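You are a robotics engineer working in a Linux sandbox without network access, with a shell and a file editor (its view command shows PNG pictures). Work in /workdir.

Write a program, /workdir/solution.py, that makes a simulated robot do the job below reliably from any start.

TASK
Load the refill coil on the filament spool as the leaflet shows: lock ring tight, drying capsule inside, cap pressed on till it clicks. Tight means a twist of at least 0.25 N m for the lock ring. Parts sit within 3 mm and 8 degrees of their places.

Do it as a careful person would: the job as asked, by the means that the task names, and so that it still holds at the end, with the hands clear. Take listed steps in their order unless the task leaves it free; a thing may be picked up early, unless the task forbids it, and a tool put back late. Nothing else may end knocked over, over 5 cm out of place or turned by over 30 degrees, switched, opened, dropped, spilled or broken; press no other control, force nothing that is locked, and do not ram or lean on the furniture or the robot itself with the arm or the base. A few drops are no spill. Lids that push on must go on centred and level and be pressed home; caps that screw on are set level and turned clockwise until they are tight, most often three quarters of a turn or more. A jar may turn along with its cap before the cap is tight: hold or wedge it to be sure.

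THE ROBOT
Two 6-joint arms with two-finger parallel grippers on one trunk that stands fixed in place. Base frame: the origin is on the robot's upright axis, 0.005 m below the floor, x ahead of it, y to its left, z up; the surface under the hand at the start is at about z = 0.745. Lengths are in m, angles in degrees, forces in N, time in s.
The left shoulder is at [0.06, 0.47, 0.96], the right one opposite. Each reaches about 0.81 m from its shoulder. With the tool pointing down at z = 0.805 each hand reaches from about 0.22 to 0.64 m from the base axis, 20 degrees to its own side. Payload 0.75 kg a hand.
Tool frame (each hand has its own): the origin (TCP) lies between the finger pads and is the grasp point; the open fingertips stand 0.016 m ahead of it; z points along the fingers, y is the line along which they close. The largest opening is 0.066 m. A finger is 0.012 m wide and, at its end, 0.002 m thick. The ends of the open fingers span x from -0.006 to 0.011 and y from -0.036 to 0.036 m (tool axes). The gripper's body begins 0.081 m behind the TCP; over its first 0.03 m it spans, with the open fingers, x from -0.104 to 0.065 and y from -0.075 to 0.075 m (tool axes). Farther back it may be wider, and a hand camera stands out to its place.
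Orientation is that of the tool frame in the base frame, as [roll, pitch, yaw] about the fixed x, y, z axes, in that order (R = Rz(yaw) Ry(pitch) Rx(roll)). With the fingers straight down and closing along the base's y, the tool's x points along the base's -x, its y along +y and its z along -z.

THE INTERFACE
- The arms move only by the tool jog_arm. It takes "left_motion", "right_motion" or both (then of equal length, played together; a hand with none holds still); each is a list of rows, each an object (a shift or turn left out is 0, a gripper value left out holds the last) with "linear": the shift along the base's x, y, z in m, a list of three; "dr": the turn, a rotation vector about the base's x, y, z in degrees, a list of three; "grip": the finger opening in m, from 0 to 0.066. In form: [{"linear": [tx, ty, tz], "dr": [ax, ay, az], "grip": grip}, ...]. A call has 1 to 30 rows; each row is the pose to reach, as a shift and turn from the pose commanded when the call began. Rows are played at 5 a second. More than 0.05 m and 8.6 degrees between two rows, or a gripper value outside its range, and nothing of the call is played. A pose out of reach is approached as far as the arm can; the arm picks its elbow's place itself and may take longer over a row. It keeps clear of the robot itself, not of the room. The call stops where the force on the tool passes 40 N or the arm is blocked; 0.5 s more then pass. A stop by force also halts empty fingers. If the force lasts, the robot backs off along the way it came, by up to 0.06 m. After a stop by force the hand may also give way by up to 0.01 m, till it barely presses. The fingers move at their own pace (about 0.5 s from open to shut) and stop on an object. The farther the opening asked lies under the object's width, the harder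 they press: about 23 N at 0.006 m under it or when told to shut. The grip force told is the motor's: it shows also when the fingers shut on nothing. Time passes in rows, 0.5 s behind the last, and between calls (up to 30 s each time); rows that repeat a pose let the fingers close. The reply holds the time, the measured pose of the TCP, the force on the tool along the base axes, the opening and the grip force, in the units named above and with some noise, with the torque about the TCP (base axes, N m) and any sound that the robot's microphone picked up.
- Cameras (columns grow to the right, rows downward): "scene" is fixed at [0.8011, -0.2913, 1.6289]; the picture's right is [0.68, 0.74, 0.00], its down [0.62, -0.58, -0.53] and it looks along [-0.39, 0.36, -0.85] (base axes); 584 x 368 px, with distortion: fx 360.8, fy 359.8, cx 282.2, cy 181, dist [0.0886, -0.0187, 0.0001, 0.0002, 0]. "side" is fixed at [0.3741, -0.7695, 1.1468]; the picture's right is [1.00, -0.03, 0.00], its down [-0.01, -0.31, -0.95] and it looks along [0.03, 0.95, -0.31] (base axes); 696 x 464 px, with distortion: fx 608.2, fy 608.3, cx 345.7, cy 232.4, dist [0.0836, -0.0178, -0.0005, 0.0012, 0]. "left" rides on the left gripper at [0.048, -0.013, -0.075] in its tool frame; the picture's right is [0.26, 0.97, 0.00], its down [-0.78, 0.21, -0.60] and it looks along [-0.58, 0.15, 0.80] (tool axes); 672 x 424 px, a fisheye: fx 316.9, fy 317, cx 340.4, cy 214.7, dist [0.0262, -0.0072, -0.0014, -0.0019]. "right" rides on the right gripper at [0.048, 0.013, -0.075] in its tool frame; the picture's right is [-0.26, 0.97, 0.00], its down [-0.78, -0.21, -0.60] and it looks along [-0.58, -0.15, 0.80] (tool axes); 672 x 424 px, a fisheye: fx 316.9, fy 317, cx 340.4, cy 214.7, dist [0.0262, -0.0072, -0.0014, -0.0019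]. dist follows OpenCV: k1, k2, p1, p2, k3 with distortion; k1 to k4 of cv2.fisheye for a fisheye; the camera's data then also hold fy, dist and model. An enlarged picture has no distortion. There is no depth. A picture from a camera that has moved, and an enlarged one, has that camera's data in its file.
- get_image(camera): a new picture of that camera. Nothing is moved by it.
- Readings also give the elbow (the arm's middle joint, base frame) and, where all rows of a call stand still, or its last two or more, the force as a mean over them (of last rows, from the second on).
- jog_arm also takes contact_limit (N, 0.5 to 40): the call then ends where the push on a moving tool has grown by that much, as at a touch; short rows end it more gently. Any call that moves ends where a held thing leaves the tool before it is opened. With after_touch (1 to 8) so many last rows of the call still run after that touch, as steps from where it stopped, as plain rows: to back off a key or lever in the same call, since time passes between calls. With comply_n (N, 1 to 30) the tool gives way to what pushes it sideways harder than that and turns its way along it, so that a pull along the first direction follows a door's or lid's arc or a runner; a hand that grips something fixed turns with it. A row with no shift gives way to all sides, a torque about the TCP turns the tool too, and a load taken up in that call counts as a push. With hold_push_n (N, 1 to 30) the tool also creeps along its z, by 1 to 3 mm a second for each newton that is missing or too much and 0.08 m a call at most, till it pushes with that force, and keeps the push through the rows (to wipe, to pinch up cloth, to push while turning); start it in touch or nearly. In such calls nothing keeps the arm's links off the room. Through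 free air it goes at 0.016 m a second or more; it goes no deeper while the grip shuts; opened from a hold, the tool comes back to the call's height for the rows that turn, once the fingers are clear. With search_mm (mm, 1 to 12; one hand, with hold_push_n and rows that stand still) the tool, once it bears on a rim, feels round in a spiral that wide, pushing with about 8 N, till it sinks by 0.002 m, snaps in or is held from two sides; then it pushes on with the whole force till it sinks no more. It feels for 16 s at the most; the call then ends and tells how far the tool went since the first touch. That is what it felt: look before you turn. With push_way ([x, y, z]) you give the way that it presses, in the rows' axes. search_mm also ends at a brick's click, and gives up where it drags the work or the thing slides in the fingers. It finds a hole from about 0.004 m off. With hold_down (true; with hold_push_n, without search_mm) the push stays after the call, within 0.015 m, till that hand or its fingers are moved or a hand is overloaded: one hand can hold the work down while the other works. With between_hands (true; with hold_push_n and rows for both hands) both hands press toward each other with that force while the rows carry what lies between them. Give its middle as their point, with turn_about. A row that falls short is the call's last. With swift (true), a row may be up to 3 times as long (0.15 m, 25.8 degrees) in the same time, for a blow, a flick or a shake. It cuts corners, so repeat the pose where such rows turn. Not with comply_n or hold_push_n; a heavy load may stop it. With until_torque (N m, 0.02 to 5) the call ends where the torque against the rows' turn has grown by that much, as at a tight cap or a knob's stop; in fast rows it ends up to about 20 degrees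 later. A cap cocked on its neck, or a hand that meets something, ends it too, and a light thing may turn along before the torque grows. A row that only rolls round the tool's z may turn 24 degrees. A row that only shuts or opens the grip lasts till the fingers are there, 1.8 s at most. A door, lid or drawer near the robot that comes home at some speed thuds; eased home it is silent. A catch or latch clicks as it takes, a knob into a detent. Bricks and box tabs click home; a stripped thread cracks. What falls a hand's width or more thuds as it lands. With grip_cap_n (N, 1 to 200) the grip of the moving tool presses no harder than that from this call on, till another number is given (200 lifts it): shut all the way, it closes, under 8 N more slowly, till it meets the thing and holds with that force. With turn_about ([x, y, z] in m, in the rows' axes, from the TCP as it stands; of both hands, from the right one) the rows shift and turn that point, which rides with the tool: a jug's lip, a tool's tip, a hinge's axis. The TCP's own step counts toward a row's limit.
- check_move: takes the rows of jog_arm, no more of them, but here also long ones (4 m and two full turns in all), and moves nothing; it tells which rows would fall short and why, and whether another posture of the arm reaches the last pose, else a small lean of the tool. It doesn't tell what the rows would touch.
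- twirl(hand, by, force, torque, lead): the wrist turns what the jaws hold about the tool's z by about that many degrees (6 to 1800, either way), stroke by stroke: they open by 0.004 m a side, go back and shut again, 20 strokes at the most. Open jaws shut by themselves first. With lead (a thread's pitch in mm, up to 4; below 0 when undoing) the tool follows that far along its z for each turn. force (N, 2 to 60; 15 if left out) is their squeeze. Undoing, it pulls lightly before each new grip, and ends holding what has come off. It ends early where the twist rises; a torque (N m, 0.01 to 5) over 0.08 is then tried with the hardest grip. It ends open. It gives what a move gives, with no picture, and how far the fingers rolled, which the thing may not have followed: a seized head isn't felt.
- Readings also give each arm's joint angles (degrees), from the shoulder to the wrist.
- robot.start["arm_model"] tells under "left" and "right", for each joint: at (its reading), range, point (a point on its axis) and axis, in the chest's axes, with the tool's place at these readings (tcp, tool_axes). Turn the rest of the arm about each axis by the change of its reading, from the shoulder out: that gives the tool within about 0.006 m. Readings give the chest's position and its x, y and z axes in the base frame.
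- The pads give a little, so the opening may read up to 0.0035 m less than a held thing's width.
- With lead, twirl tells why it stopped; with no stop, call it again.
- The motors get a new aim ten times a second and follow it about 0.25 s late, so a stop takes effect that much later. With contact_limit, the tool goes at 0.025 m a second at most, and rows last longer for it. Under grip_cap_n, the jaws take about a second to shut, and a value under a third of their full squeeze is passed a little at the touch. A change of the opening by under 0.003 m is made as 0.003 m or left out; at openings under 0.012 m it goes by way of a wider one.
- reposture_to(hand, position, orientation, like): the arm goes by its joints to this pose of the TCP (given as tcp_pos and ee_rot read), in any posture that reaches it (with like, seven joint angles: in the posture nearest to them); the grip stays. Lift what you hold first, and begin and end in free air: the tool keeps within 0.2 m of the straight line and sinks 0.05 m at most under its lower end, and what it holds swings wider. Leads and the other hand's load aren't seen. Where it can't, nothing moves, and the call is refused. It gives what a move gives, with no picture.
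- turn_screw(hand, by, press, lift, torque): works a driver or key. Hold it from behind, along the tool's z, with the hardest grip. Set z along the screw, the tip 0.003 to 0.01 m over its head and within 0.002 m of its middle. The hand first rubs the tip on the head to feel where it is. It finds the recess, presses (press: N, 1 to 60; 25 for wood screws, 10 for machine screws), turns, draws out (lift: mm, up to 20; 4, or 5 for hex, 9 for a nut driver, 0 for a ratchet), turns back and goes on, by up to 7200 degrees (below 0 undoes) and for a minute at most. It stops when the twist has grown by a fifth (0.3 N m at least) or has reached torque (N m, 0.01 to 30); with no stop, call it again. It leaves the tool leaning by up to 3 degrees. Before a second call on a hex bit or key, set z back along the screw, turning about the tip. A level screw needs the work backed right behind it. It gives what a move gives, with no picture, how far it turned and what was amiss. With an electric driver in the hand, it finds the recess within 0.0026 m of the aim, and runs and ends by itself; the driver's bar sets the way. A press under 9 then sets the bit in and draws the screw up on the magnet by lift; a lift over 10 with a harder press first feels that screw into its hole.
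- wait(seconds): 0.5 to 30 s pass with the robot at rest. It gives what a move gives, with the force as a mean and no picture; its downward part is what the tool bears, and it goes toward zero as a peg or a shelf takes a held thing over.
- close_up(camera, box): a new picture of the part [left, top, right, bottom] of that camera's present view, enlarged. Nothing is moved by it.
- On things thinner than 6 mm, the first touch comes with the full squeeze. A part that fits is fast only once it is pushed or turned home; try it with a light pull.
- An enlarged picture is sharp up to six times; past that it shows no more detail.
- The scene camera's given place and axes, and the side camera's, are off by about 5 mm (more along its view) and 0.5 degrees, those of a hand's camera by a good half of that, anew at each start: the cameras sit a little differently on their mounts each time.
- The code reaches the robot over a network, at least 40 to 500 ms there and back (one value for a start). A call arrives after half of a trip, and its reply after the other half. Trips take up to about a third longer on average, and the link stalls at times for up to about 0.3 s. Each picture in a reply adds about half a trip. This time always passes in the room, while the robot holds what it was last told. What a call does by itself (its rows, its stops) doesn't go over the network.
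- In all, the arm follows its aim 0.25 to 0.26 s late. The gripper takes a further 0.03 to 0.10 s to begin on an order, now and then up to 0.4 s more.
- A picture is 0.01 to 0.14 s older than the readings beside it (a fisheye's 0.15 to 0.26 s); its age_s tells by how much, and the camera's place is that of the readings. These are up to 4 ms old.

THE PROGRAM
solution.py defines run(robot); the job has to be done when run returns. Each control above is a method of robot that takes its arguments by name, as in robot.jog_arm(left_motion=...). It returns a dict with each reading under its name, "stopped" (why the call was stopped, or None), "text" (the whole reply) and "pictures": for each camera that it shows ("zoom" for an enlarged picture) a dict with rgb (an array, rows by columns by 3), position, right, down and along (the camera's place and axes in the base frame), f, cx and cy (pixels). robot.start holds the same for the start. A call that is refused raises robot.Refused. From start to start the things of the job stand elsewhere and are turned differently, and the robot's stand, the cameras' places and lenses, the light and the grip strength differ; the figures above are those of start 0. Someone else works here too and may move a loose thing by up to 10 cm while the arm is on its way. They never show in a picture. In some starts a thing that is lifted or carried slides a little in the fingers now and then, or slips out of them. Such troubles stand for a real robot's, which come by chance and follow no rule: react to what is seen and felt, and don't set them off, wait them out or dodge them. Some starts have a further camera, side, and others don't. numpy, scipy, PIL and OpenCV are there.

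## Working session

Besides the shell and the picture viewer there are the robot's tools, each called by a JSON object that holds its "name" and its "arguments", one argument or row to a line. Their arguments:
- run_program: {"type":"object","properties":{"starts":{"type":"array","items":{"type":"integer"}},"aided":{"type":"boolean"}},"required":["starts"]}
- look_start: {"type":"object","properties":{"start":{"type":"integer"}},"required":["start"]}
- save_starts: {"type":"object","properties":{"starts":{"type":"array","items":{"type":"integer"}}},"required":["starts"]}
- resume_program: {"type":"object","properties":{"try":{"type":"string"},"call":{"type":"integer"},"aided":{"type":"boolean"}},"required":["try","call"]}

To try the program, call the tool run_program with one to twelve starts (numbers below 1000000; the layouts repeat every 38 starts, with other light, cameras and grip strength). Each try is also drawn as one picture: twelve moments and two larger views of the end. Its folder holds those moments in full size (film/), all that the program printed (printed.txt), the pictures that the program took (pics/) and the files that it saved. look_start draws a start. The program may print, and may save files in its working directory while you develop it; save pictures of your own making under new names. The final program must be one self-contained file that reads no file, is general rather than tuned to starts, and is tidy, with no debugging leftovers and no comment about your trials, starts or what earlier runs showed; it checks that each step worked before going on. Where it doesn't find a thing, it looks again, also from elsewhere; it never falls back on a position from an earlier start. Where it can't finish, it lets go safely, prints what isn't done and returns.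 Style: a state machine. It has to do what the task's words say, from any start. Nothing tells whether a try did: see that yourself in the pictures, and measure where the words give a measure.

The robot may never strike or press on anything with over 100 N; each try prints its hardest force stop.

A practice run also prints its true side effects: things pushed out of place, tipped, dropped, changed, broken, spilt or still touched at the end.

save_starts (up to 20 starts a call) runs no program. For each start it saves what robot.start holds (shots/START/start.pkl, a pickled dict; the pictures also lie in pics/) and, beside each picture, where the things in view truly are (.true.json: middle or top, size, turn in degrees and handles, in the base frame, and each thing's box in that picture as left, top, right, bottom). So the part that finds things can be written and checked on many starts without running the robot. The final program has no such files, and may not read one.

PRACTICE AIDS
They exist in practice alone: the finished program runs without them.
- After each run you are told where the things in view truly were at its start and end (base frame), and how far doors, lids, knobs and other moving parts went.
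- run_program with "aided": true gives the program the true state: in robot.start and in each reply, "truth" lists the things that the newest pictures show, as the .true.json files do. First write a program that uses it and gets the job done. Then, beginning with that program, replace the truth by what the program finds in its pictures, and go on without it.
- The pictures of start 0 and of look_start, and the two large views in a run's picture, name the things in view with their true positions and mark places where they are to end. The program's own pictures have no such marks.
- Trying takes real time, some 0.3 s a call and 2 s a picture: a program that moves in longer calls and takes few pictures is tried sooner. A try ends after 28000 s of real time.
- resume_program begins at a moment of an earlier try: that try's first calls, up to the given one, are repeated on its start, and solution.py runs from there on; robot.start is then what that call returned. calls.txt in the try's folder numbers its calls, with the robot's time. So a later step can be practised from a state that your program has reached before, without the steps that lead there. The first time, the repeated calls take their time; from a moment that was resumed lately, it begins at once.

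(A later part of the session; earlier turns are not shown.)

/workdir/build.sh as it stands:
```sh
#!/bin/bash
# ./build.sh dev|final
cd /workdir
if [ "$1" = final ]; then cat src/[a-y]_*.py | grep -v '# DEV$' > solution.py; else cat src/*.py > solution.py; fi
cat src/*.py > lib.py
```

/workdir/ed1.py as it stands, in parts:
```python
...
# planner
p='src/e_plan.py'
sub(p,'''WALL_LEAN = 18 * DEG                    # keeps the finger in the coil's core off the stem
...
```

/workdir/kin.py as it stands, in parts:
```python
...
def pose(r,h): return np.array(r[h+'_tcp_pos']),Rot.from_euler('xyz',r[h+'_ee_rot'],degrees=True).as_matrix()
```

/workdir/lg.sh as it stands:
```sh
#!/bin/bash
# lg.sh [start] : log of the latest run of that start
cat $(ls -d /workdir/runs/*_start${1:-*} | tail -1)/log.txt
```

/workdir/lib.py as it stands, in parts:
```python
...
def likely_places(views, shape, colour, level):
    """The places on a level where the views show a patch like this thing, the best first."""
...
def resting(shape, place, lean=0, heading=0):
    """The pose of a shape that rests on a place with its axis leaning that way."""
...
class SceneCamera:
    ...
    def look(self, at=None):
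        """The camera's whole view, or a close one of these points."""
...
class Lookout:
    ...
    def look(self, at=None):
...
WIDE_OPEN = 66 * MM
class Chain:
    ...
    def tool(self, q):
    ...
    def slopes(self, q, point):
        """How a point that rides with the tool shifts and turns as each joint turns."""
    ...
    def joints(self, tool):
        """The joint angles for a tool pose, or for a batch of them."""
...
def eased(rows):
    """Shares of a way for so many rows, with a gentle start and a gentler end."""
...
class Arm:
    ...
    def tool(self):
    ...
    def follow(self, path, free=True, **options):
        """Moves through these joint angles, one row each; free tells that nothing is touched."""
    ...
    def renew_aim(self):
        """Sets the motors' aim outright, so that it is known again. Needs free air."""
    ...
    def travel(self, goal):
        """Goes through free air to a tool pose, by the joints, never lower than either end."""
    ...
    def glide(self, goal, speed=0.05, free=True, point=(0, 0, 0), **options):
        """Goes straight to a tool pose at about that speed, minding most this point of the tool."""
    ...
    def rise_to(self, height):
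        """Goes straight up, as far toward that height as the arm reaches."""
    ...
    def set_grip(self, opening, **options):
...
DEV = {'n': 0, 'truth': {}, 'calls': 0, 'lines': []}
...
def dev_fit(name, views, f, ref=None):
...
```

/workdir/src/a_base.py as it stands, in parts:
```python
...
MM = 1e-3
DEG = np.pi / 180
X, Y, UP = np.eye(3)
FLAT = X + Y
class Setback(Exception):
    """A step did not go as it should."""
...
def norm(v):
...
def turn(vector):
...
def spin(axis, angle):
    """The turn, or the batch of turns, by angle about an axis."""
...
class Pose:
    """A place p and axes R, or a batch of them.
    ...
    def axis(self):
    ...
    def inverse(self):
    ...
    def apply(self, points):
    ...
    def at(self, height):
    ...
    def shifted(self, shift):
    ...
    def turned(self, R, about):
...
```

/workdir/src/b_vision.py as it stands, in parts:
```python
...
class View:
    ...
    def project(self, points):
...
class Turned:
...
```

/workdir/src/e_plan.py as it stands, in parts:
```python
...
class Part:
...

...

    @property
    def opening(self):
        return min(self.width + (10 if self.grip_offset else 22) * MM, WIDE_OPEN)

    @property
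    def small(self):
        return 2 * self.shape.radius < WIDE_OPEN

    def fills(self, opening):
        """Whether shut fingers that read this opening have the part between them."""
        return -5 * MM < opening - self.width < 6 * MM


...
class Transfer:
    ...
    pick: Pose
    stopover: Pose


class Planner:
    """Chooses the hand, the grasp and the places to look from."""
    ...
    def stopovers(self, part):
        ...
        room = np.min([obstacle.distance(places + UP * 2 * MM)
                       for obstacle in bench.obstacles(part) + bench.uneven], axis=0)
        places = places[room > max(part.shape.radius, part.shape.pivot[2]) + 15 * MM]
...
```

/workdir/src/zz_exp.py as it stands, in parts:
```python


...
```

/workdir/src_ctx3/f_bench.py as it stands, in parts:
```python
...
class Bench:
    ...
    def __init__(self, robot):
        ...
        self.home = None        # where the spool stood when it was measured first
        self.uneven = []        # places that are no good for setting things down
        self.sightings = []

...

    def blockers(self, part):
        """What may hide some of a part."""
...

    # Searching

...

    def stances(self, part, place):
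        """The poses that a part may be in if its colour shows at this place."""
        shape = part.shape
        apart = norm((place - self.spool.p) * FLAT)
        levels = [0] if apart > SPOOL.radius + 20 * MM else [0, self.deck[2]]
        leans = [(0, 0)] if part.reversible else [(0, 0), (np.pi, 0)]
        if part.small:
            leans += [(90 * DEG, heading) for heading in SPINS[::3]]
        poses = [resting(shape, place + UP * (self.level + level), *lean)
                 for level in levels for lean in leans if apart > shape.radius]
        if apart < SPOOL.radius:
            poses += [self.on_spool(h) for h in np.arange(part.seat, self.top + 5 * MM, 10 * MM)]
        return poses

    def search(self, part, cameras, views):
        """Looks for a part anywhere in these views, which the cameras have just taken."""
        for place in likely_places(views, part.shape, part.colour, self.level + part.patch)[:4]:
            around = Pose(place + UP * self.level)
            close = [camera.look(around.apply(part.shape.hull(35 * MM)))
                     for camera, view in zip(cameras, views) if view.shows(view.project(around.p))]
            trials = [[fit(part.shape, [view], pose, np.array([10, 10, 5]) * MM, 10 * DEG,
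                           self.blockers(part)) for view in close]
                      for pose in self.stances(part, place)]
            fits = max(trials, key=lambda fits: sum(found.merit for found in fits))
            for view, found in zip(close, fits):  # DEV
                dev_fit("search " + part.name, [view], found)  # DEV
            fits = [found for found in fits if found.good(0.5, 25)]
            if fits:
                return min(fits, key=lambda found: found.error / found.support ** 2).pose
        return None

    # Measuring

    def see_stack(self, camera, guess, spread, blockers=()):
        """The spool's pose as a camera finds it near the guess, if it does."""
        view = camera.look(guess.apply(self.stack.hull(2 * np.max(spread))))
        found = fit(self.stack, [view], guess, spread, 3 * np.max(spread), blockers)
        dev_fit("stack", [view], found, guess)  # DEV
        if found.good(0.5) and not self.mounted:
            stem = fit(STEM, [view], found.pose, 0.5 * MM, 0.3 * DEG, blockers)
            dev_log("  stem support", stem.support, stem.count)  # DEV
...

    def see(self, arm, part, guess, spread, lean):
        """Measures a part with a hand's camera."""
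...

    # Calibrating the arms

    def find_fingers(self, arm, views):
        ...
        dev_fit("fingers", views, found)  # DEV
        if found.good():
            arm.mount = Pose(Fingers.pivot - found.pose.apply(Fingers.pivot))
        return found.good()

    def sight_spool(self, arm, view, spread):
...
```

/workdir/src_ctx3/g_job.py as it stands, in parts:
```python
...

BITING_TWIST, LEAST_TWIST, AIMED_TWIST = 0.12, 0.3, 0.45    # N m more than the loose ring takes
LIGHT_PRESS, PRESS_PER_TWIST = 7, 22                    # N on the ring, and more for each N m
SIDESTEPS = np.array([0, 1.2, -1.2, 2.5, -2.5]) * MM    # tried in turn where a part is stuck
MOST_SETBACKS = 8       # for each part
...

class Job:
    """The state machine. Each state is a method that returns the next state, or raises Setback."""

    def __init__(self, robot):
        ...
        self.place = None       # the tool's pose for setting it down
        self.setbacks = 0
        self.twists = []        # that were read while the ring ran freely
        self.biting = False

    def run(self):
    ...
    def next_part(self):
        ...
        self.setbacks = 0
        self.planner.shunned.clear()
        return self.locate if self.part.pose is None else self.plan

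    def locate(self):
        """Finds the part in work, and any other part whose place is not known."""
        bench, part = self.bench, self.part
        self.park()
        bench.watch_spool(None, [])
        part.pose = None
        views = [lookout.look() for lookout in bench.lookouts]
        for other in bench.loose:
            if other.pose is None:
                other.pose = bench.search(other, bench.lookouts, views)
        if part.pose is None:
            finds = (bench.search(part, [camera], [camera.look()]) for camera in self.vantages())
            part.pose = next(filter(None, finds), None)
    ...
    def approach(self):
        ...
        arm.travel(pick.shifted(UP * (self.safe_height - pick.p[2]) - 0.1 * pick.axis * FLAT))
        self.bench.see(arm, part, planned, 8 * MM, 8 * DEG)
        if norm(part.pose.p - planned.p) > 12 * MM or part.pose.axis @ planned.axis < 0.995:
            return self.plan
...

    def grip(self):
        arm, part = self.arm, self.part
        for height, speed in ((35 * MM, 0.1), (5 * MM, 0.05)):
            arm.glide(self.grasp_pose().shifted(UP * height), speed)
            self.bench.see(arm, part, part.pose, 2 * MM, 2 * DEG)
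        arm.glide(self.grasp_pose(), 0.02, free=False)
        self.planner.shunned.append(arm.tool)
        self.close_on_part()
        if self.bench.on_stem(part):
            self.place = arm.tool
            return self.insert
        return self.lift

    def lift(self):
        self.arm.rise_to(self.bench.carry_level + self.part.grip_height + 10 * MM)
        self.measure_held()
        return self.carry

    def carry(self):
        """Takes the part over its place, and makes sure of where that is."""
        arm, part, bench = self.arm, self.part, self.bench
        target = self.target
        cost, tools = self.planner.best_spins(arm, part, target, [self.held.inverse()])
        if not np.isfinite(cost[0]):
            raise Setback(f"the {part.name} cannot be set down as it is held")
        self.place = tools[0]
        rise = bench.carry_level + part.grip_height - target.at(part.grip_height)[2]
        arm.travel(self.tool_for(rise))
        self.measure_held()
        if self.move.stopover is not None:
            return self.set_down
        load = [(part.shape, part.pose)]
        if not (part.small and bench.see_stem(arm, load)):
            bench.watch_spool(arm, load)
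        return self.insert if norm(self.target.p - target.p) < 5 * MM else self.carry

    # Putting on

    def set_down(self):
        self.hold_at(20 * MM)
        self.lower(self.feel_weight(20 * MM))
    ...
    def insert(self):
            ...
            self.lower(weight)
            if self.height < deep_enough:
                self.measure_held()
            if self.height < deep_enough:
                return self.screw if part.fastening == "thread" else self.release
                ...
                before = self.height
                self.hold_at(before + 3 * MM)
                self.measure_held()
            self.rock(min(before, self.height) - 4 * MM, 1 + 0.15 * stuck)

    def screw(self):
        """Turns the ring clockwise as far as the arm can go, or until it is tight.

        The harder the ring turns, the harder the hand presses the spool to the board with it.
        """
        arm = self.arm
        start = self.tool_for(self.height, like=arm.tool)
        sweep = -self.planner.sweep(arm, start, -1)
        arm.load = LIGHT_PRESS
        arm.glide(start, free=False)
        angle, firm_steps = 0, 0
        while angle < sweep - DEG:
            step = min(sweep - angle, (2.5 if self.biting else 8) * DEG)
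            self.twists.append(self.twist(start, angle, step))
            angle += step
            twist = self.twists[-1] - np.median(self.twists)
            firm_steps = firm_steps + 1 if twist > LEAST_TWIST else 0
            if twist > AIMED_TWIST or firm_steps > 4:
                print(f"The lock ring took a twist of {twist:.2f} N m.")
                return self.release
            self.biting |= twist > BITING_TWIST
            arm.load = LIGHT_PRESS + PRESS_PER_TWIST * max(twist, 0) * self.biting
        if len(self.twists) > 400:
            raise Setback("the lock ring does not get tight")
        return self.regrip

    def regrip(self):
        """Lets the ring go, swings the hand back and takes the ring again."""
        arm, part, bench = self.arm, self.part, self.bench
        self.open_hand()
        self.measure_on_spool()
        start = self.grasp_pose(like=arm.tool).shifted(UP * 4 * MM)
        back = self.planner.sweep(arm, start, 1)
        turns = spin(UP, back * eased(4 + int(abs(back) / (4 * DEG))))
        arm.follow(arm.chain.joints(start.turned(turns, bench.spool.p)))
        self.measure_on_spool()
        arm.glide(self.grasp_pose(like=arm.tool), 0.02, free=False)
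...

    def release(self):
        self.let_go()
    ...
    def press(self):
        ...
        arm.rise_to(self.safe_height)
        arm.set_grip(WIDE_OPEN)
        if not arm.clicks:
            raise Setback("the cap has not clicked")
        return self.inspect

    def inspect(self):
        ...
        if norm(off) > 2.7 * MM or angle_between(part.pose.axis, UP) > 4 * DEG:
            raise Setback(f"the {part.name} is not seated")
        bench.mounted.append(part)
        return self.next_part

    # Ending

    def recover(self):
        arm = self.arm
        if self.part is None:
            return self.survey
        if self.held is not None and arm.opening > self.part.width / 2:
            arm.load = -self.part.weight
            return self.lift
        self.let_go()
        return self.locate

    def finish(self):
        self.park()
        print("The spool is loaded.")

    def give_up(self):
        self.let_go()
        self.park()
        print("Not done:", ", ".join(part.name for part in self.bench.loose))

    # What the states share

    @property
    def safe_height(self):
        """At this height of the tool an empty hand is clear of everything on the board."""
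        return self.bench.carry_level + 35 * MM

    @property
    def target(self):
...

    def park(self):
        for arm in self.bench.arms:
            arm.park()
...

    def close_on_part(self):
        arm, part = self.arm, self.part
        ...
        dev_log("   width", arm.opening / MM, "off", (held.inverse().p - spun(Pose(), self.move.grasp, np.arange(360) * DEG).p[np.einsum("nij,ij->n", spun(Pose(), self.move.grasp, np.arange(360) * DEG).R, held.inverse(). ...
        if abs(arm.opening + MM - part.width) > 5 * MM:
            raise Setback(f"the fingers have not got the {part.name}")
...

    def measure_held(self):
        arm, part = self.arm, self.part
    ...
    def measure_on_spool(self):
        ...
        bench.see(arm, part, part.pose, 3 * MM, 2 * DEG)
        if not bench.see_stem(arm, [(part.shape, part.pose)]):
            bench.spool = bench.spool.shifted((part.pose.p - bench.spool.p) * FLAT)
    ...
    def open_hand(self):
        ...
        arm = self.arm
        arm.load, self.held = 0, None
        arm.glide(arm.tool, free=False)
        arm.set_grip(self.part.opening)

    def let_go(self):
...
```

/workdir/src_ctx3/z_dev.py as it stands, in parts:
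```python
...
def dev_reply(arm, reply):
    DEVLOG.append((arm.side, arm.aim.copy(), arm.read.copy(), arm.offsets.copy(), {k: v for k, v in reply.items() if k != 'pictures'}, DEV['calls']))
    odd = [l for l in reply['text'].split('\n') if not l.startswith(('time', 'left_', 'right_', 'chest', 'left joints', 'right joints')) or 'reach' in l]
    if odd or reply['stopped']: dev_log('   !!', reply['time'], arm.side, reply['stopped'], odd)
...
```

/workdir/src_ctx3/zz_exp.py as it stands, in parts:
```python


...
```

```bash
cd /workdir && cat > ed2.py <<'E'
from sub import *
p='src/e_plan.py'
sub(p,'''                       for obstacle in bench.obstacles(part) + bench.uneven], axis=0)''','''                       for obstacle in bench.obstacles(part)], axis=0)''')
sub(p,'''    stopover: Pose

''','''    stopover: Pose
    origin: Pose = None     # where the part lay when it was gripped

''')
p='src/f_bench.py'
sub(p,'''        self.uneven = []        # places that are no good for setting things down
''','''        self.doubted = []       # places where the part in work was sought in vain
''')
between(p,'    def blockers(self, part):','    # Searching','''    def blockers(self, part, pose):
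        """What may hide some of a part at this pose."""
        found = [(other.shape, other.pose) for other in self.loose
                 if other is not part and other.pose is not None]
        if part.has_holder and pose.axis[2] > 0.9:
            found.append((HOLDER, Pose(pose.p * FLAT + UP * self.level)))
        return found + [(self.stack, self.spool)]

''')
between(p,'    def stances(self, part, place):','    # Measuring','''    def stances(self, part, place):
        """The poses that a part may be in if its colour shows at this place."""
        away = (place - self.spool.p) * FLAT
        near = norm(away) < SPOOL.radius + part.shape.radius + 15 * MM
        levels = [0, self.deck[2]] if near and part.small else [0]
        leans = [(0, 0)] if part.reversible else [(0, 0), (np.pi, 0)]
        if part.small:
            leans += [(90 * DEG, heading) for heading in SPINS[::3]]
        elif near:
            leans += [(lean * DEG, np.arctan2(away[1], away[0])) for lean in (20, 40, 60)]
        poses = [resting(part.shape, place * FLAT + UP * (self.level + level), *lean)
                 for level in levels for lean in leans if norm(away) > STEM.radius]
        if norm(away) < SPOOL.radius:
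            poses += [self.on_spool(h) for h in np.arange(part.seat, self.top + 5 * MM, 10 * MM)]
        return poses

    def best_stance(self, part, views, poses):
        """A fit for each view, from that one of these poses which suits the views best."""
        trials = [[fit(part.shape, [view], pose, np.array([10, 10, 5]) * MM, 10 * DEG,
                       self.blockers(part, pose)) for view in views] for pose in poses]
        fits = max(trials, key=lambda fits: sum(found.merit for found in fits))
        for view, found in zip(views, fits):  # DEV
            dev_fit("search " + part.name, [view], found)  # DEV
        return fits

    def search(self, part, cameras, views):
        """Looks for a part anywhere in these views, which the cameras have just taken."""
        places = [*likely_places(views, part.shape, part.colour, self.level + part.patch)[:4]]
        places.sort(key=lambda place: sum(norm(place - other) < 0.03 for other in self.doubted))
        for place in places + [self.spool.p * FLAT] * bool(self.doubted):
            around = Pose(place + UP * self.level)
            close = [camera.look(around.apply(part.shape.hull(45 * MM)))
                     for camera, view in zip(cameras, views) if view.shows(view.project(around.p))]
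            fits = [found for found in self.best_stance(part, close, self.stances(part, place))
                    if found.good(0.5, 25)]
            if fits:
                return min(fits, key=lambda found: found.error / found.support ** 4).pose
        return None

''')
between(p,'    def see(self, arm, part, guess, spread, lean):','    # Calibrating the arms','''    def examine(self, arm, part):
        """Finds out with a hand's camera how a part lies. Returns whether it is there."""
        view = arm.look(part.pose.apply(part.shape.hull(30 * MM)))
        poses = [part.pose] + self.stances(part, part.pose.apply(part.shape.pivot))
        found, = self.best_stance(part, [view], poses)
        if found.good():
            part.pose = found.pose
        return found.good()

    def see(self, arm, part, guess, spread, lean):
        """Measures a part with a hand's camera. Returns whether it is near the guess."""
        view = arm.look(guess.apply(part.shape.hull(3 * spread)))
        found = fit(part.shape, [view], guess, spread, lean, self.blockers(part, guess))
        dev_fit(part.name, [view], found, guess)  # DEV
        if found.good():
            part.pose = found.pose
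        return found.good()

''')
sub(p,'''        if found.good():
            arm.mount = Pose(Fingers.pivot - found.pose.apply(Fingers.pivot))
        return found.good()
''','''        if not found.good(0.35):
            raise Setback(f"the {arm.side} camera does not show the fingers")
        arm.mount = Pose(Fingers.pivot - found.pose.apply(Fingers.pivot))
''')
p='src/g_job.py'
between(p,'BITING_TWIST, LEAST_TWIST','SIDESTEPS =','')
sub(p,'''

class Job:''','''

class Tightening:
    """What has been felt of the lock ring. Twists are in N m more than the loose ring takes."""
    BITING, LEAST, AIMED = 0.12, 0.3, 0.45
    MOST_STEPS = 450

    def __init__(self):
        self.torques = []
        self.twist = self.best = 0
        self.biting = False
        self.hard_strokes = 0

    def feel(self, torque):
        self.torques.append(torque)
        self.twist = torque - np.median(self.torques)
        self.best = max(self.best, self.twist)
        self.biting |= self.twist > self.BITING

    def new_stroke(self, seated):
        self.biting &= seated
        self.best *= seated
        self.hard_strokes += self.biting

    @property
    def step(self):
        return (2.5 if self.biting else 8) * DEG

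    @property
    def press(self):
        """The force with which the hand is to press the spool down, so that it does not turn."""
        return 7 + self.biting * (4 + min(self.hard_strokes, 5))

    @property
    def tight(self):
        return self.best > (self.AIMED if self.hard_strokes < 4 else self.LEAST)


class Job:''')
sub(p,'''        self.setbacks = 0
        self.twists = []        # that were read while the ring ran freely
        self.biting = False
''','''        self.setbacks = 0       # with this part
        self.retried = False    # whether there has been one with the present hold
        self.tightening = Tightening()
''')
sub(p,'''        self.planner.shunned.clear()
''','''        self.planner.shunned.clear()
        self.bench.doubted.clear()
''')
between(p,'    def locate(self):','        if part.pose is None:\n            finds','''    def locate(self):
        """Finds the spool and the parts that are not on it yet."""
        bench, part = self.bench, self.part
        self.park()
        bench.watch_spool(None, [])
        views = [lookout.look() for lookout in bench.lookouts]
        for other in bench.loose:
            other.pose = bench.search(other, bench.lookouts, views)
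''')
sub(p,'''        self.bench.see(arm, part, planned, 8 * MM, 8 * DEG)
''','''        if not self.bench.examine(arm, part):
            raise Setback(f"the {part.name} is not where it was")
''')
between(p,'    def grip(self):','    # Putting on','''    def grip(self):
        arm, part = self.arm, self.part
        for height, speed in ((35 * MM, 0.1), (5 * MM, 0.05)):
            arm.glide(self.grasp_pose().shifted(UP * height), speed, free=height > 10 * MM)
            self.measure(part.pose, 2 * MM, 2 * DEG)
        goal = self.grasp_pose()
        self.planner.shunned.append(goal)
        self.reach(goal)
        self.close_on_part()
        self.move.pick, self.move.origin, self.retried = arm.tool, part.pose, False
        self.place = arm.tool
        return self.insert if self.engaged else self.lift

    def lift(self):
        self.raise_part()
        self.measure_held()
        return self.carry

    def carry(self):
        """Takes the part over its place, and makes sure of where that is."""
        arm, part, bench = self.arm, self.part, self.bench
        target = self.target
        self.place = self.planner.placing(arm, part, self.held, target)
        if self.place is None:
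            raise Setback(f"the {part.name} cannot be set down as it is held")
        self.hover()
        self.measure_held()
        if self.move.stopover is not None:
            return self.set_down
        load = [(part.shape, part.pose)]
        if not (part.small and bench.see_stem(arm, load)):
            bench.watch_spool(arm, load)
        return self.insert if norm(self.target.p - target.p) < 5 * MM else self.carry

    def put_back(self):
        """Takes the part back to where it came from, to be gripped anew."""
        move = self.move
        self.raise_part()
        move.stopover = move.origin
        self.place = self.planner.placing(self.arm, self.part, self.held, move.origin)
        if self.place is None:
            self.place, move.stopover = move.pick, move.pick @ self.held
        self.hover()
        return self.set_down

''')
sub(p,'''            if self.height < deep_enough:
                self.measure_held()
            if self.height < deep_enough:''','''            if self.height < deep_enough:
                self.see_held(3 * MM, 4 * DEG)
            if self.height < deep_enough:''')
sub(p,'''                self.hold_at(before + 3 * MM)
                self.measure_held()
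''','''                self.hold_at(before + 3 * MM)
                self.see_held(3 * MM, 4 * DEG)
''')
between(p,'    def screw(self):','    def release(self):','''    def screw(self):
        """Turns the ring clockwise until it is tight, the fingers slip or the arm is at its end."""
        arm, felt = self.arm, self.tightening
        start = self.tool_for(self.height, like=arm.tool)
        sweep = -self.planner.sweep(arm, start, -1)
        arm.load = felt.press
        arm.glide(start, free=False)
        angle, firm_steps = 0, 0
        while angle < sweep - DEG and firm_steps < 6:
            step, arm.load = min(sweep - angle, felt.step), felt.press
            felt.feel(self.twist(start, angle, step))
            if felt.tight:
                print(f"The lock ring took a twist of {felt.best:.2f} N m.")
                return self.release
            angle += step
            firm_steps += felt.twist > 1.5 * felt.BITING
        if len(felt.torques) > felt.MOST_STEPS:
            raise Setback("the lock ring does not get tight")
        return self.regrip

    def regrip(self):
        """Lets the ring go, swings the hand back and takes the ring again, by other corners."""
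        arm, bench, felt = self.arm, self.bench, self.tightening
        self.open_hand()
        self.measure_on_spool()
        felt.new_stroke(seated=self.part.pose.p[2] < self.target.p[2] + 2.5 * MM)
        start = self.grasp_pose(like=arm.tool).shifted(UP * 4 * MM)
        back = self.planner.sweep(arm, start, 1) - felt.hard_strokes % 4 * 8 * DEG
        turns = spin(UP, back * eased(4 + int(abs(back) / (4 * DEG))))
        arm.follow(arm.chain.joints(start.turned(turns, bench.spool.p)))
        self.measure_on_spool()
        self.reach(self.grasp_pose(like=arm.tool))
        self.close_on_part()
        return self.screw

''')
sub(p,'''        arm.set_grip(WIDE_OPEN)
        if not arm.clicks:
            raise Setback("the cap has not clicked")
        return self.inspect
''','''        arm.set_grip(WIDE_OPEN)
        return self.inspect
''')
sub(p,'''            raise Setback(f"the {part.name} is not seated")
''','''            raise Setback(f"the {part.name} is not seated")
        if part.fastening == "click" and not self.arm.clicks and off[2] > 1.3 * MM:
            raise Setback(f"the {part.name} has not clicked")
''')
between(p,'    def recover(self):','    # What the states share','''    def recover(self):
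        """Goes on from wherever a setback has left things."""
        part = self.part
        if part is None:
            return self.survey
        if self.carrying:
            self.arm.load = -part.weight
            state, self.retried = self.put_back if self.retried else self.lift, True
            return state
        if part.pose is not None:
            self.bench.doubted.append(part.pose.at(part.patch) * FLAT)
        self.let_go()
        return self.locate

    def finish(self):
        self.park()
        print("The spool is loaded.")

    def give_up(self):
        """Sets down what is carried, clears the hands and tells what is left."""
        steps = [self.put_back, self.set_down] if self.carrying else []
        for step in steps + [self.let_go, self.park]:
            with suppress(Setback, self.robot.Refused):
                step()
        print("Not done:", ", ".join(part.name for part in self.bench.loose) or "parking the arms")

''')
sub(p,'''    def park(self):
        for arm in self.bench.arms:''','''    @property
    def engaged(self):
        """Whether the held part is so far on the stem that it would stay there."""
        foot = self.arm.tool.apply(self.held.p) - self.bench.spool.p
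        return self.bench.on_stem(self.part) and foot[2] < STEM.height - 2 * MM

    @property
    def carrying(self):
        return self.held is not None and self.part.fills(self.arm.opening) and not self.engaged

    def park(self):
        for arm in self.bench.arms:''')
sub(p,'''    def close_on_part(self):''','''    def reach(self, goal):
        """Lowers the open hand to a grasp, and makes sure that it has got there."""
        arm = self.arm
        arm.glide(goal, 0.02, free=False)
        short = arm.tool.p[2] - goal.p[2]
        if short > 1.5 * MM:
            arm.glide(goal.shifted(-UP * min(short, 4 * MM)), 0.02, free=False)
        if arm.tool.p[2] - goal.p[2] > 4.5 * MM:
            raise Setback(f"something keeps the fingers from the {self.part.name}")

    def close_on_part(self):''')
sub(p,'        if abs(arm.opening + MM - part.width) > 5 * MM:','        if not part.fills(arm.opening):')
between(p,'    def measure_held(self):','        if not bench.see_stem(arm, [(part.shape, part.pose)]):','''    def raise_part(self):
        self.arm.rise_to(self.bench.carry_level + self.part.grip_height + 10 * MM)

    def hover(self):
        """Takes the held part high over its target."""
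        grip_height = self.part.grip_height
        self.arm.travel(self.tool_for(self.bench.carry_level + grip_height
                                      - self.target.at(grip_height)[2]))

    def measure(self, guess, spread, lean):
        if not self.bench.see(self.arm, self.part, guess, spread, lean):
            raise Setback(f"the {self.part.name} is not where it was")

    def see_held(self, spread, lean):
        """Measures how the part sits in the fingers. Returns whether that worked."""
        seen = self.bench.see(self.arm, self.part, self.arm.tool @ self.held, spread, lean)
        if seen:
            self.held = self.arm.tool.inverse() @ self.part.pose
        return seen

    def measure_held(self):
        """Measures the held part, and once more if it has slid."""
        before = self.held
        if self.see_held(3 * MM, 4 * DEG) and norm(self.held.p - before.p) < 2.5 * MM:
            return
        if not (self.see_held(7 * MM, 12 * DEG) and self.see_held(2 * MM, 3 * DEG)):
            raise Setback(f"the {self.part.name} has shifted in the fingers")

    def measure_on_spool(self):
        """Measures the spool and the part that is on its stem."""
        arm, part, bench = self.arm, self.part, self.bench
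        self.measure(part.pose, 3 * MM, 2 * DEG)
''')
sub(p,'''        arm.load, self.held = 0, None
        arm.glide(arm.tool, free=False)
        arm.set_grip(self.part.opening)
''','''        if self.held is not None:
            self.part.pose = arm.tool @ self.held
        arm.load, self.held = 0, None
        arm.glide(arm.tool, free=False)
        arm.set_grip(WIDE_OPEN if self.part is None else self.part.opening)
''')
E
python3 ed2.py && ./build.sh dev && python3 -c "import lib" && python3 t_search.py | cut -c1-120 | grep -v "cap 0/" 
```

```text
18 half 0/29 25 | coil MISS/6 | flange 8/28 38 | ring 0/1 27 | capsule 0/5 30 | cap MISS/3 0.2s
```

{"name": "run_program", "arguments": {
  "starts": [11,16,12,9,17,18],
  "aided": true
}}

```text
start 11: the program ran to its end; ended at 1026 s after 534 calls; force stops 0; side effects: none; picture: runs/019_start11/film.png
truly, at the start (base frame, m): refill coil middle [0.591, 0.153, 0.77], turned 43.0 degrees; spool flange middle [0.607, -0.262, 0.761], turned 80.0 degrees; drying capsule middle [0.439, 0.051, 0.783], turned -85.0 degrees; lock ring middle [0.444, -0.069, 0.756], turned -85.0 degrees; stem cap middle [0.372, -0.236, 0.76], turned -103.0 degrees; work board middle [0.538, -0.051, 0.752], turned -85.0 degrees; spool half middle [0.582, -0.048, 0.791], turned -85.0 degrees
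truly, at the end (base frame, m): refill coil middle [0.574, -0.055, 0.774], turned 51.0 degrees; spool flange middle [0.574, -0.055, 0.798], turned 69.0 degrees; drying capsule middle [0.574, -0.054, 0.813], turned -95.0 degrees; lock ring middle [0.574, -0.055, 0.817], turned -83.0 degrees; stem cap middle [0.574, -0.055, 0.84], turned 157.0 degrees
The lock ring took a twist of 0.53 N m.
The spool is loaded.

start 16: the program ran to its end; ended at 309 s after 203 calls; force stops 1, the hardest at 40 N; side effects: none; picture: runs/019_start16/film.png
truly, at the start (base frame, m): refill coil middle [0.527, 0.152, 0.778], turned 165.0 degrees; spool flange middle [0.514, -0.308, 0.77], turned -169.0 degrees; drying capsule middle [0.426, -0.086, 0.792], turned -68.0 degrees; lock ring middle [0.404, -0.142, 0.765], turned 6.0 degrees; stem cap middle [0.305, -0.217, 0.768], turned 11.0 degrees; work board middle [0.491, -0.1, 0.761], turned -92.0 degrees; spool half middle [0.536, -0.102, 0.8], turned -92.0 degrees
truly, at the end (base frame, m): refill coil middle [0.467, 0.073, 0.785], turned 123.0 degrees; spool flange middle [0.514, -0.308, 0.77], turned -169.0 degrees; drying capsule middle [0.426, -0.086, 0.792], turned -68.0 degrees; lock ring middle [0.404, -0.142, 0.765], turned 6.0 degrees; stem cap middle [0.305, -0.217, 0.768], turned 11.0 degrees; spool half middle [0.538, -0.15, 0.8], turned -93.0 degrees; work board middle [0.491, -0.1, 0.761], turned -92.0 degrees
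carry: the refill coil cannot be set down as it is held
carry: the refill coil cannot be set down as it is held
put_back: the left arm stopped: stopped in row 7 (left hand): the arm was blocked; the commanded pose is now the measured one
put_back: the left arm stopped: stopped in row 6 (left hand): the force on the tool passed its limit at 40 N (the readings are from after the stop); the commanded pose is now the measured one
put_back: the left arm stopped: stopped in row 6 (left hand): the arm was blocked; the commanded pose is now the measured one
put_back: the left arm stopped: stopped in row 6 (left hand): the arm was blocked; the commanded pose is now the measured one
put_back: the left arm stopped: stopped in row 6 (left hand): the arm was blocked; the commanded pose is now the measured one
put_back: the left arm stopped: stopped in row 6 (left hand): the arm was blocked; the commanded pose is now the measured one
lift: the right arm stopped: stopped in row 9 (right hand): the arm was blocked; the commanded pose is now the measured one
Not done: refill coil, spool flange, lock ring, drying capsule, stem cap

start 12: the program ran to its end; ended at 841 s after 510 calls; force stops 0; side effects: none; picture: runs/019_start12/film.png
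truly, at the start (base frame, m): refill coil middle [0.429, 0.374, 0.763], turned 42.0 degrees; spool flange middle [0.473, -0.114, 0.754], turned -138.0 degrees; drying capsule middle [0.397, 0.214, 0.776], turned 128.0 degrees; lock ring middle [0.357, 0.094, 0.749], turned -88.0 degrees; stem cap middle [0.333, 0.152, 0.756], turned -176.0 degrees; work board middle [0.451, 0.107, 0.745], turned -88.0 degrees; spool half middle [0.496, 0.108, 0.785], turned -88.0 degrees
truly, at the end (base frame, m): refill coil middle [0.492, 0.108, 0.767], turned 8.0 degrees; spool flange middle [0.492, 0.108, 0.791], turned -61.0 degrees; drying capsule middle [0.492, 0.108, 0.806], turned 128.0 degrees; lock ring middle [0.492, 0.109, 0.81], turned -93.0 degrees; stem cap middle [0.492, 0.109, 0.833], turned -143.0 degrees; spool half middle [0.492, 0.109, 0.785], turned -92.0 degrees; work board middle [0.452, 0.106, 0.745], turned -89.0 degrees
The lock ring took a twist of 0.63 N m.
The spool is loaded.

start 9: the program ran to its end; ended at 949 s after 545 calls; force stops 0; side effects: none; picture: runs/019_start9/film.png
truly, at the start (base frame, m): refill coil middle [0.524, 0.28, 0.773], turned 25.0 degrees; spool flange middle [0.621, -0.201, 0.765], turned 156.0 degrees; drying capsule middle [0.446, 0.131, 0.787], turned -88.0 degrees; lock ring middle [0.457, 0.04, 0.76], turned -28.0 degrees; stem cap middle [0.459, -0.183, 0.766], turned -56.0 degrees; work board middle [0.539, 0.024, 0.756], turned -88.0 degrees; spool half middle [0.584, 0.026, 0.795], turned -88.0 degrees
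truly, at the end (base frame, m): refill coil middle [0.566, 0.035, 0.777], turned 34.0 degrees; spool flange middle [0.566, 0.035, 0.802], turned 136.0 degrees; drying capsule middle [0.566, 0.034, 0.817], turned -67.0 degrees; lock ring middle [0.565, 0.035, 0.821], turned -72.0 degrees; stem cap middle [0.565, 0.035, 0.844], turned 24.0 degrees
The lock ring took a twist of 0.49 N m.
The spool is loaded.

start 17: the program ran to its end; ended at 190 s after 117 calls; force stops 0; side effects: none; picture: runs/019_start17/film.png
truly, at the start (base frame, m): refill coil middle [0.552, 0.086, 0.767], turned 117.0 degrees; spool flange middle [0.588, -0.355, 0.759], turned -59.0 degrees; drying capsule middle [0.456, -0.088, 0.781], turned 53.0 degrees; lock ring middle [0.429, -0.182, 0.754], turned -155.0 degrees; stem cap middle [0.339, -0.21, 0.757], turned -2.0 degrees; work board middle [0.527, -0.147, 0.75], turned -96.0 degrees; spool half middle [0.572, -0.152, 0.789], turned -96.0 degrees
truly, at the end (base frame, m): refill coil middle [0.563, 0.099, 0.767], turned 120.0 degrees; spool flange middle [0.588, -0.355, 0.759], turned -59.0 degrees; drying capsule middle [0.456, -0.088, 0.781], turned 53.0 degrees; lock ring middle [0.429, -0.182, 0.754], turned -155.0 degrees; stem cap middle [0.339, -0.21, 0.757], turned -2.0 degrees; work board middle [0.527, -0.147, 0.75], turned -96.0 degrees; spool half middle [0.572, -0.152, 0.789], turned -96.0 degrees
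lift: the right arm stopped: stopped in row 7 (right hand): the arm was blocked; the commanded pose is now the measured one
lift: the right arm stopped: stopped in row 8 (right hand): the arm was blocked; the commanded pose is now the measured one
put_back: the right arm stopped: stopped in row 8 (right hand): the arm was blocked; the commanded pose is now the measured one
put_back: the right arm stopped: stopped in row 7 (right hand): the arm was blocked; the commanded pose is now the measured one
put_back: the right arm stopped: stopped in row 6 (right hand): the arm was blocked; the commanded pose is now the measured one
put_back: the right arm stopped: stopped in row 6 (right hand): the arm was blocked; the commanded pose is now the measured one
put_back: the right arm stopped: stopped in row 6 (right hand): the arm was blocked; the commanded pose is now the measured one
put_back: the right arm stopped: stopped in row 6 (right hand): the arm was blocked; the commanded pose is now the measured one
put_back: the right arm stopped: stopped in row 6 (right hand): the arm was blocked; the commanded pose is now the measured one
Not done: refill coil, spool flange, lock ring, drying capsule, stem cap

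start 18: the program ran to its end; ended at 197 s after 117 calls; force stops 0; side effects: none; picture: runs/019_start18/film.png
truly, at the start (base frame, m): refill coil middle [0.548, 0.069, 0.766], turned -22.0 degrees; spool flange middle [0.525, -0.351, 0.757], turned -121.0 degrees; drying capsule middle [0.401, -0.058, 0.779], turned -7.0 degrees; lock ring middle [0.369, -0.128, 0.752], turned -94.0 degrees; stem cap middle [0.322, -0.211, 0.759], turned -22.0 degrees; work board middle [0.464, -0.125, 0.748], turned -94.0 degrees; spool half middle [0.509, -0.128, 0.787], turned -94.0 degrees
truly, at the end (base frame, m): refill coil middle [0.554, 0.075, 0.766], turned -20.0 degrees; spool flange middle [0.525, -0.351, 0.757], turned -121.0 degrees; drying capsule middle [0.401, -0.058, 0.779], turned -7.0 degrees; lock ring middle [0.369, -0.128, 0.752], turned -94.0 degrees; stem cap middle [0.322, -0.211, 0.759], turned -22.0 degrees; spool half middle [0.509, -0.128, 0.787], turned -94.0 degrees; work board middle [0.464, -0.125, 0.748], turned -94.0 degrees
lift: the right arm stopped: stopped in row 8 (right hand): the arm was blocked; the commanded pose is now the measured one
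lift: the right arm stopped: stopped in row 8 (right hand): the arm was blocked; the commanded pose is now the measured one
put_back: the right arm stopped: stopped in row 8 (right hand): the arm was blocked; the commanded pose is now the measured one
put_back: the right arm stopped: stopped in row 7 (right hand): the arm was blocked; the commanded pose is now the measured one
put_back: the right arm stopped: stopped in row 7 (right hand): the arm was blocked; the commanded pose is now the measured one
put_back: the right arm stopped: stopped in row 6 (right hand): the arm was blocked; the commanded pose is now the measured one
put_back: the right arm stopped: stopped in row 6 (right hand): the arm was blocked; the commanded pose is now the measured one
put_back: the right arm stopped: stopped in row 6 (right hand): the arm was blocked; the commanded pose is now the measured one
put_back: the right arm stopped: stopped in row 6 (right hand): the arm was blocked; the commanded pose is now the measured one
Not done: refill coil, spool flange, lock ring, drying capsule, stem cap
```

```bash
cd /workdir; ./lg.sh 17 | sed -n '/== refill/,$p' | cut -c1-190 | head -24; cat > rd.py <<'E'
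import sys,glob,pickle,numpy as np
np.set_printoptions(precision=1,suppress=True,linewidth=200)
d=sorted(glob.glob('runs/*_start'+sys.argv[1]))[-1]
for side,aim,read,off,rep,n in pickle.load(open(d+'/log.pkl','rb')):
    if int(sys.argv[2])<=n<=int(sys.argv[3]):
        print(n,side[0],'aim',np.degrees(aim),'d',np.degrees(read-aim),'p',np.array(rep[side+'_tcp_pos'])*1e3,'F',rep[side+'_force'],(rep['stopped'] or '')[11:17])
E
python3 rd.py 17 78 92; python3 rd.py 18 78 88; python3 rd.py 11 81 88
```

```text
 70 == refill coil right cost 1.475 tilt 43.235 [ 47.26  61.98  50.55 -26.01  27.86  63.31] from [560.22  72.04 748.78] [-0.   -0.01  1.  ]
 70 ## approach
 73   f040 search refill coil sup 0.90 n 459 err 0.16/0.09 p [562.03  76.8  747.71] lean [-0.    0.07] T [0.552, 0.086, 0.767] 0 117.0
 73 ## grip
 75   f041 refill coil sup 0.87 n 481 err 0.08/0.06 p [ 0.45  0.48 -0.27] lean [-0.11 -0.08] T [0.552, 0.086, 0.767] 0 117.0
 77   f042 refill coil sup 0.96 n 386 err 0.13/0.08 p [ 0.04 -0.21  0.1 ] lean [ 0.02 -0.08] T [0.552, 0.086, 0.767] 0 117.0
 79    width 40.2 off [ 0.61 -0.57  0.37]
 79 ## lift
 80    !! 117.9 right stopped in row 7 (right hand): the arm was blocked; the commanded pose is now the measured one ['stops so far: 1', 'stopped in row 7 (right hand): the arm was blocked; 
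 80 #### SETBACK the right arm stopped: stopped in row 7 (right hand): the arm was blocked; the commanded pose is now the measured one
 80 ## recover
 80 ## lift
 81    !! 120.0 right stopped in row 8 (right hand): the arm was blocked; the commanded pose is now the measured one ['stops so far: 2', 'stopped in row 8 (right hand): the arm was blocked; 
 81 #### SETBACK the right arm stopped: stopped in row 8 (right hand): the arm was blocked; the commanded pose is now the measured one
 81 ## recover
 81 ## put_back
 82    !! 122.2 right stopped in row 8 (right hand): the arm was blocked; the commanded pose is now the measured one ['stops so far: 3', 'stopped in row 8 (right hand): the arm was blocked; 
 82 #### SETBACK the right arm stopped: stopped in row 8 (right hand): the arm was blocked; the commanded pose is now the measured one
 82 ## recover
 82 ## put_back
 83    !! 125.0 right None ['stops so far: 3']
 85    !! 127.8 right stopped in row 7 (right hand): the arm was blocked; the commanded pose is now the measured one ['stops so far: 4', 'stopped in row 7 (right hand): the arm was blocked; 
 85 #### SETBACK the right arm stopped: stopped in row 7 (right hand): the arm was blocked; the commanded pose is now the measured one
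 85 ## recover
78 r aim [ 50.2  63.5  46.5 -29.8  28.3  62. ] d [ 0.   0.5  0.6 -0.3  0.4  0.1] p [550.6  44.2 789.1] F [-4.4, -6.3, 1.5] 
79 r aim [ 50.2  63.5  46.5 -29.8  28.3  62. ] d [ 0.   0.6  0.6 -0.4  0.3 -0.5] p [550.5  44.6 789.2] F [-0.9, -1.5, 2.0] 
80 r aim [ 50.3  52.2  43.1 -23.6  39.4  54.1] d [ 0.  11.   2.4 -2.  -4.   0.5] p [545.3  36.3 794.4] F [0.4, 1.1, -3.0] row 7 
81 r aim [ 50.3  52.9  40.  -21.1  46.5  49.2] d [ 0.1 10.4  4.4 -2.4 -7.   2.3] p [540.7  30.5 792.7] F [0.4, 1.7, -0.6] row 8 
82 r aim [ 50.3  53.3  37.8 -19.8  51.4  46.7] d [ 0.  10.   2.6 -0.9 -4.4  0.7] p [537.4  25.6 805.4] F [1.0, 1.6, -3.2] row 8 
83 r aim [ 50.4  55.6  31.9 -18.2  58.7  43.8] d [ 0.1  7.9 -3.6  0.4  1.7 -0.9] p [539.2  26.8 862.3] F [11.9, 14.6, -10.5] 
85 r aim [ 48.5  52.4  43.2 -16.9  37.6  44.8] d [ 0.4 10.8 -2.6  0.1  6.6 -2. ] p [545.6  25.8 806. ] F [-5.2, -6.2, -3.3] row 7 
86 r aim [ 48.9  55.5  32.5 -14.7  55.8  40.1] d [ 0.2  8.  -4.6 -0.1  1.8 -0.9] p [549.4  29.5 868.5] F [10.7, 12.7, -10.3] 
88 r aim [ 48.5  52.4  43.2 -17.1  37.6  44.8] d [ 0.1 10.9 -2.6  0.9  5.1 -2.9] p [548.9  28.6 808.2] F [-5.3, -6.2, -1.7] row 6 
89 r aim [ 48.7  55.5  32.8 -14.1  53.9  39.4] d [ 0.1  7.9 -4.   0.   1.9 -0.1] p [552.   30.3 864.8] F [12.5, 13.7, -10.3] 
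91 r aim [ 48.5  52.4  43.2 -17.1  37.6  44.8] d [ 0.1 10.8 -2.2  1.   5.1 -3.1] p [548.1  26.8 805.4] F [-5.6, -5.8, -3.6] row 6 
92 r aim [ 48.6  55.2  33.3 -14.   54.1  39.1] d [ 0.1  8.2 -4.4  0.2  1.8 -0.4] p [551.7  29.8 863.9] F [13.0, 13.8, -12.2] 
78 r aim [ 47.6  61.9  47.2 -20.   35.2  55.7] d [-0.   0.4  0.4  0.7  0.1 -0.7] p [555.   14.5 787.2] F [-0.3, -1.2, 2.1] 
80 r aim [ 47.5  62.4  47.2 -20.   34.8  55.9] d [-0.   0.3  0.4  0.4 -0.1 -0.5] p [555.3  14.8 782.9] F [1.1, 0.8, 2.3] 
81 r aim [ 47.5  62.6  47.2 -20.   34.6  56. ] d [-0.   0.3  0.4  0.4 -0.1 -0.6] p [555.2  14.8 780.8] F [0.6, 0.1, 1.5] 
82 r aim [ 47.5  62.6  47.2 -20.   34.6  56. ] d [-0.   0.4  0.3  0.   0.3 -1.2] p [555.7  13.8 780.8] F [-5.0, -4.7, 4.3] 
83 r aim [ 47.5  51.8  42.7 -15.9  46.4  50.2] d [ 0.  10.3  3.1 -1.  -4.1 -0. ] p [547.7   5.  787.7] F [0.7, 1.4, -3.2] row 8 
84 r aim [ 47.5  52.4  39.5 -14.2  53.9  46.9] d [ 0.  10.   3.3 -0.9 -5.   0.8] p [542.3  -1.1 792.8] F [1.0, 0.4, -1.9] row 8 
85 r aim [ 47.5  54.   34.9 -13.1  61.   45. ] d [ 0.   9.   2.5 -0.6 -3.8  0.5] p [539.3  -4.8 809.4] F [0.3, 1.4, -3.3] row 8 
86 r aim [ 47.6  59.2  27.6 -12.4  68.4  43.5] d [ 0.2  4.7 -1.5 -0.1  0.7 -0.2] p [538.3  -3.8 856.5] F [4.1, 4.0, -7.9] 
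88 r aim [ 46.9  51.8  43.2 -13.7  45.5  47.7] d [ 0.3 11.  -3.2  0.6  6.6 -2.3] p [542.8  -1.3 800.5] F [-4.9, -3.9, -2.5] row 7 
81 l aim [-17.6  50.   77.2 -69.   31.   70.9] d [-0.1  0.3  0.4 -0.3 -0.1  0.4] p [620.5 191.3 787.8] F [0.0, -0.4, 1.4] 
82 l aim [-17.6  50.   77.2 -69.   31.   70.9] d [-0.1  0.3  0.4 -0.1 -0.2  0.3] p [620.5 191.  787.9] F [-4.2, 1.0, 6.2] 
83 l aim [-17.6  36.8  75.8 -52.   36.6  50.3] d [ 0.   2.9  1.1  0.6 -0.1  0.8] p [619.  195.1 879.8] F [0.5, -0.7, -8.0] 
85 l aim [-42.6  52.1  48.4  12.6  32.3 -38.6] d [ 0.1  1.2  0.6 -0.   1.1  1.1] p [598.8   8.4 887.1] F [-6.4, 5.2, -4.8] 
88 l aim [-42.5  52.5  48.4  12.8  32.7 -38.9] d [-0.1  1.3  0.2 -0.4  1.2  1.5] p [598.5   8.3 882.2] F [-3.9, 4.6, -3.3] 
```

```bash
cd /workdir && ./lg.sh 16 | sed -n '/== refill/,$p' | grep -v "search\|stack\|stem supp\| h " | cut -c1-170 | head -70
```

```text
 75 == refill coil left cost 1.565 tilt 47.74 [-16.92  46.97  82.4  -65.86  45.42  82.93] from [515.43 150.79 757.98] [0. 0. 1.]
 75 ## approach
 77 ## grip
 79   f045 refill coil sup 0.87 n 474 err 0.08/0.06 p [ 0.22 -0.19 -0.46] lean [0.19 0.09] T [0.527, 0.152, 0.778] 0 165.0
 81   f046 refill coil sup 0.91 n 363 err 0.13/0.09 p [ 0.22 -0.23 -0.26] lean [ 0.34 -0.01] T [0.527, 0.152, 0.778] 0 165.0
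 83    width 40.0 off [-1.51  0.73 -2.39]
 83 ## lift
 85   f047 refill coil sup 0.91 n 301 err 0.13/0.11 p [-5.12  0.04  3.08] lean [4.   5.08] T [0.523, 0.157, 0.877] 6 162.0
 86   f048 refill coil sup 0.90 n 301 err 0.13/0.11 p [0.   0.01 0.02] lean [3.99 5.08] T [0.523, 0.157, 0.877] 6 162.0
 87   f049 refill coil sup 0.89 n 298 err 0.13/0.11 p [-0.01  0.    0.  ] lean [4.   5.08] T [0.523, 0.157, 0.877] 6 162.0
 87 ## carry
 89   f050 refill coil sup 0.89 n 295 err 0.12/0.09 p [0.18 0.12 0.14] lean [-0.01 -0.49] T [0.534, -0.1, 0.878] 1 -158.0
 94 ## carry
 94 #### SETBACK the refill coil cannot be set down as it is held
 94 ## recover
 94 ## lift
 95   f055 refill coil sup 0.89 n 295 err 0.12/0.09 p [ 0.04 -0.02 -0.01] lean [-0.05 -0.47] T [0.534, -0.1, 0.878] 1 -158.0
 95 ## carry
 95 #### SETBACK the refill coil cannot be set down as it is held
 95 ## recover
 95 ## put_back
 96    !! 128.3 left stopped in row 7 (left hand): the arm was blocked; the commanded pose is now the measured one ['stops so far: 1', 'stopped in row 7 (left hand): the 
 96 #### SETBACK the left arm stopped: stopped in row 7 (left hand): the arm was blocked; the commanded pose is now the measured one
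 96 ## recover
 96 ## put_back
 97    !! 130.9 left None ['stops so far: 1']
 99    !! 133.6 left stopped in row 6 (left hand): the force on the tool passed its limit at 40 N (the readings are from after the stop); the commanded pose is now the me
 99 #### SETBACK the left arm stopped: stopped in row 6 (left hand): the force on the tool passed its limit at 40 N (the readings are from after the stop); the commanded 
 99 ## recover
 99 ## put_back
100    !! 136.4 left None ['stops so far: 2, the hardest at 40 N']
102    !! 139.1 left stopped in row 6 (left hand): the arm was blocked; the commanded pose is now the measured one ['stops so far: 3, the hardest at 40 N', 'stopped in ro
102 #### SETBACK the left arm stopped: stopped in row 6 (left hand): the arm was blocked; the commanded pose is now the measured one
102 ## recover
102 ## put_back
103    !! 141.9 left None ['stops so far: 3, the hardest at 40 N']
105    !! 144.5 left stopped in row 6 (left hand): the arm was blocked; the commanded pose is now the measured one ['stops so far: 4, the hardest at 40 N', 'stopped in ro
105 #### SETBACK the left arm stopped: stopped in row 6 (left hand): the arm was blocked; the commanded pose is now the measured one
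105 ## recover
105 ## put_back
106    !! 147.3 left None ['stops so far: 4, the hardest at 40 N']
108    !! 149.8 left stopped in row 6 (left hand): the arm was blocked; the commanded pose is now the measured one ['stops so far: 5, the hardest at 40 N', 'stopped in ro
108 #### SETBACK the left arm stopped: stopped in row 6 (left hand): the arm was blocked; the commanded pose is now the measured one
108 ## recover
108 ## put_back
109    !! 152.7 left None ['stops so far: 5, the hardest at 40 N']
111    !! 155.2 left stopped in row 6 (left hand): the arm was blocked; the commanded pose is now the measured one ['stops so far: 6, the hardest at 40 N', 'stopped in ro
111 #### SETBACK the left arm stopped: stopped in row 6 (left hand): the arm was blocked; the commanded pose is now the measured one
111 ## recover
111 ## put_back
112    !! 157.9 left None ['stops so far: 6, the hardest at 40 N']
114    !! 162.2 left None ['stops so far: 6, the hardest at 40 N']
114 ## set_down
115    !! 166.2 left None ['stops so far: 6, the hardest at 40 N']
116    !! 168.0 left None ['stops so far: 6, the hardest at 40 N']
117    !! 169.9 left None ['stops so far: 6, the hardest at 40 N']
118    !! 171.8 left None ['stops so far: 6, the hardest at 40 N']
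119    !! 173.4 left None ['stops so far: 6, the hardest at 40 N']
120    !! 175.2 left None ['stops so far: 6, the hardest at 40 N']
121    !! 176.8 left None ['stops so far: 6, the hardest at 40 N']
122    !! 178.4 left None ['stops so far: 6, the hardest at 40 N']
123    !! 181.2 left None ['stops so far: 6, the hardest at 40 N']
123 ## locate
124    !! 186.1 left None ['stops so far: 6, the hardest at 40 N']
138 ## plan
138 == refill coil left cost 1.701 tilt 26.658 [-26.51  36.82  92.06 -22.17  27.98  -3.74] from [522.08 140.93 758.01] [0.   0.01 1.  ] STOPOVER [453.29  62.43 763.21] [0
138 ## approach
139    !! 202.3 left None ['stops so far: 6, the hardest at 40 N']
140 ## grip
141    !! 205.1 left None ['stops so far: 6, the hardest at 40 N']
```

```bash
cd /workdir && cp src/zz_exp.py zz_full.py && sed -i "s/'chest', 'left joints'/'chest', 'stops so far', 'left joints'/" src/z_dev.py && cat >> src/zz_exp.py <<'E'

def experiment(robot):
    job = Job(robot); state = job.survey
    while state != job.carry: state = state()
    arm = job.arm
    q = arm.q.copy()
    def go(goal, rows): 
        try: arm.follow(list(arm.q + np.outer(eased(rows), goal - arm.q)), free=False)
        except Setback as e: dev_log('stop', e); arm.renew_aim()
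    q[:] = np.array([0, 25, 67, 0, 43, 0]) * DEG
    go(q, 20)
    rec = []
    for sh in range(30, 60, 3):
        q[1], q[2] = (sh + 2) * DEG, (92 - sh) * DEG; go(q, 5)
        a = arm.q[1]
        q[1] = (sh - 2) * DEG; go(q, 5)
        tau = arm.chain.slopes(arm.q, arm.tool.p)[:, 1] @ np.r_[arm.force, arm.torque]
        cg = norm((arm.tool.apply(job.held.apply(COIL.pivot)) - arm.chain.shoulder) * FLAT)
        rec.append('%d:%.2f/%.1f/%.1f' % (sh, cg, (a - arm.q[1]) / DEG, tau))
    print(arm.side, *rec)
def run(robot): dev_run(experiment, robot)
E
./build.sh dev
```

```text
(no output)
```

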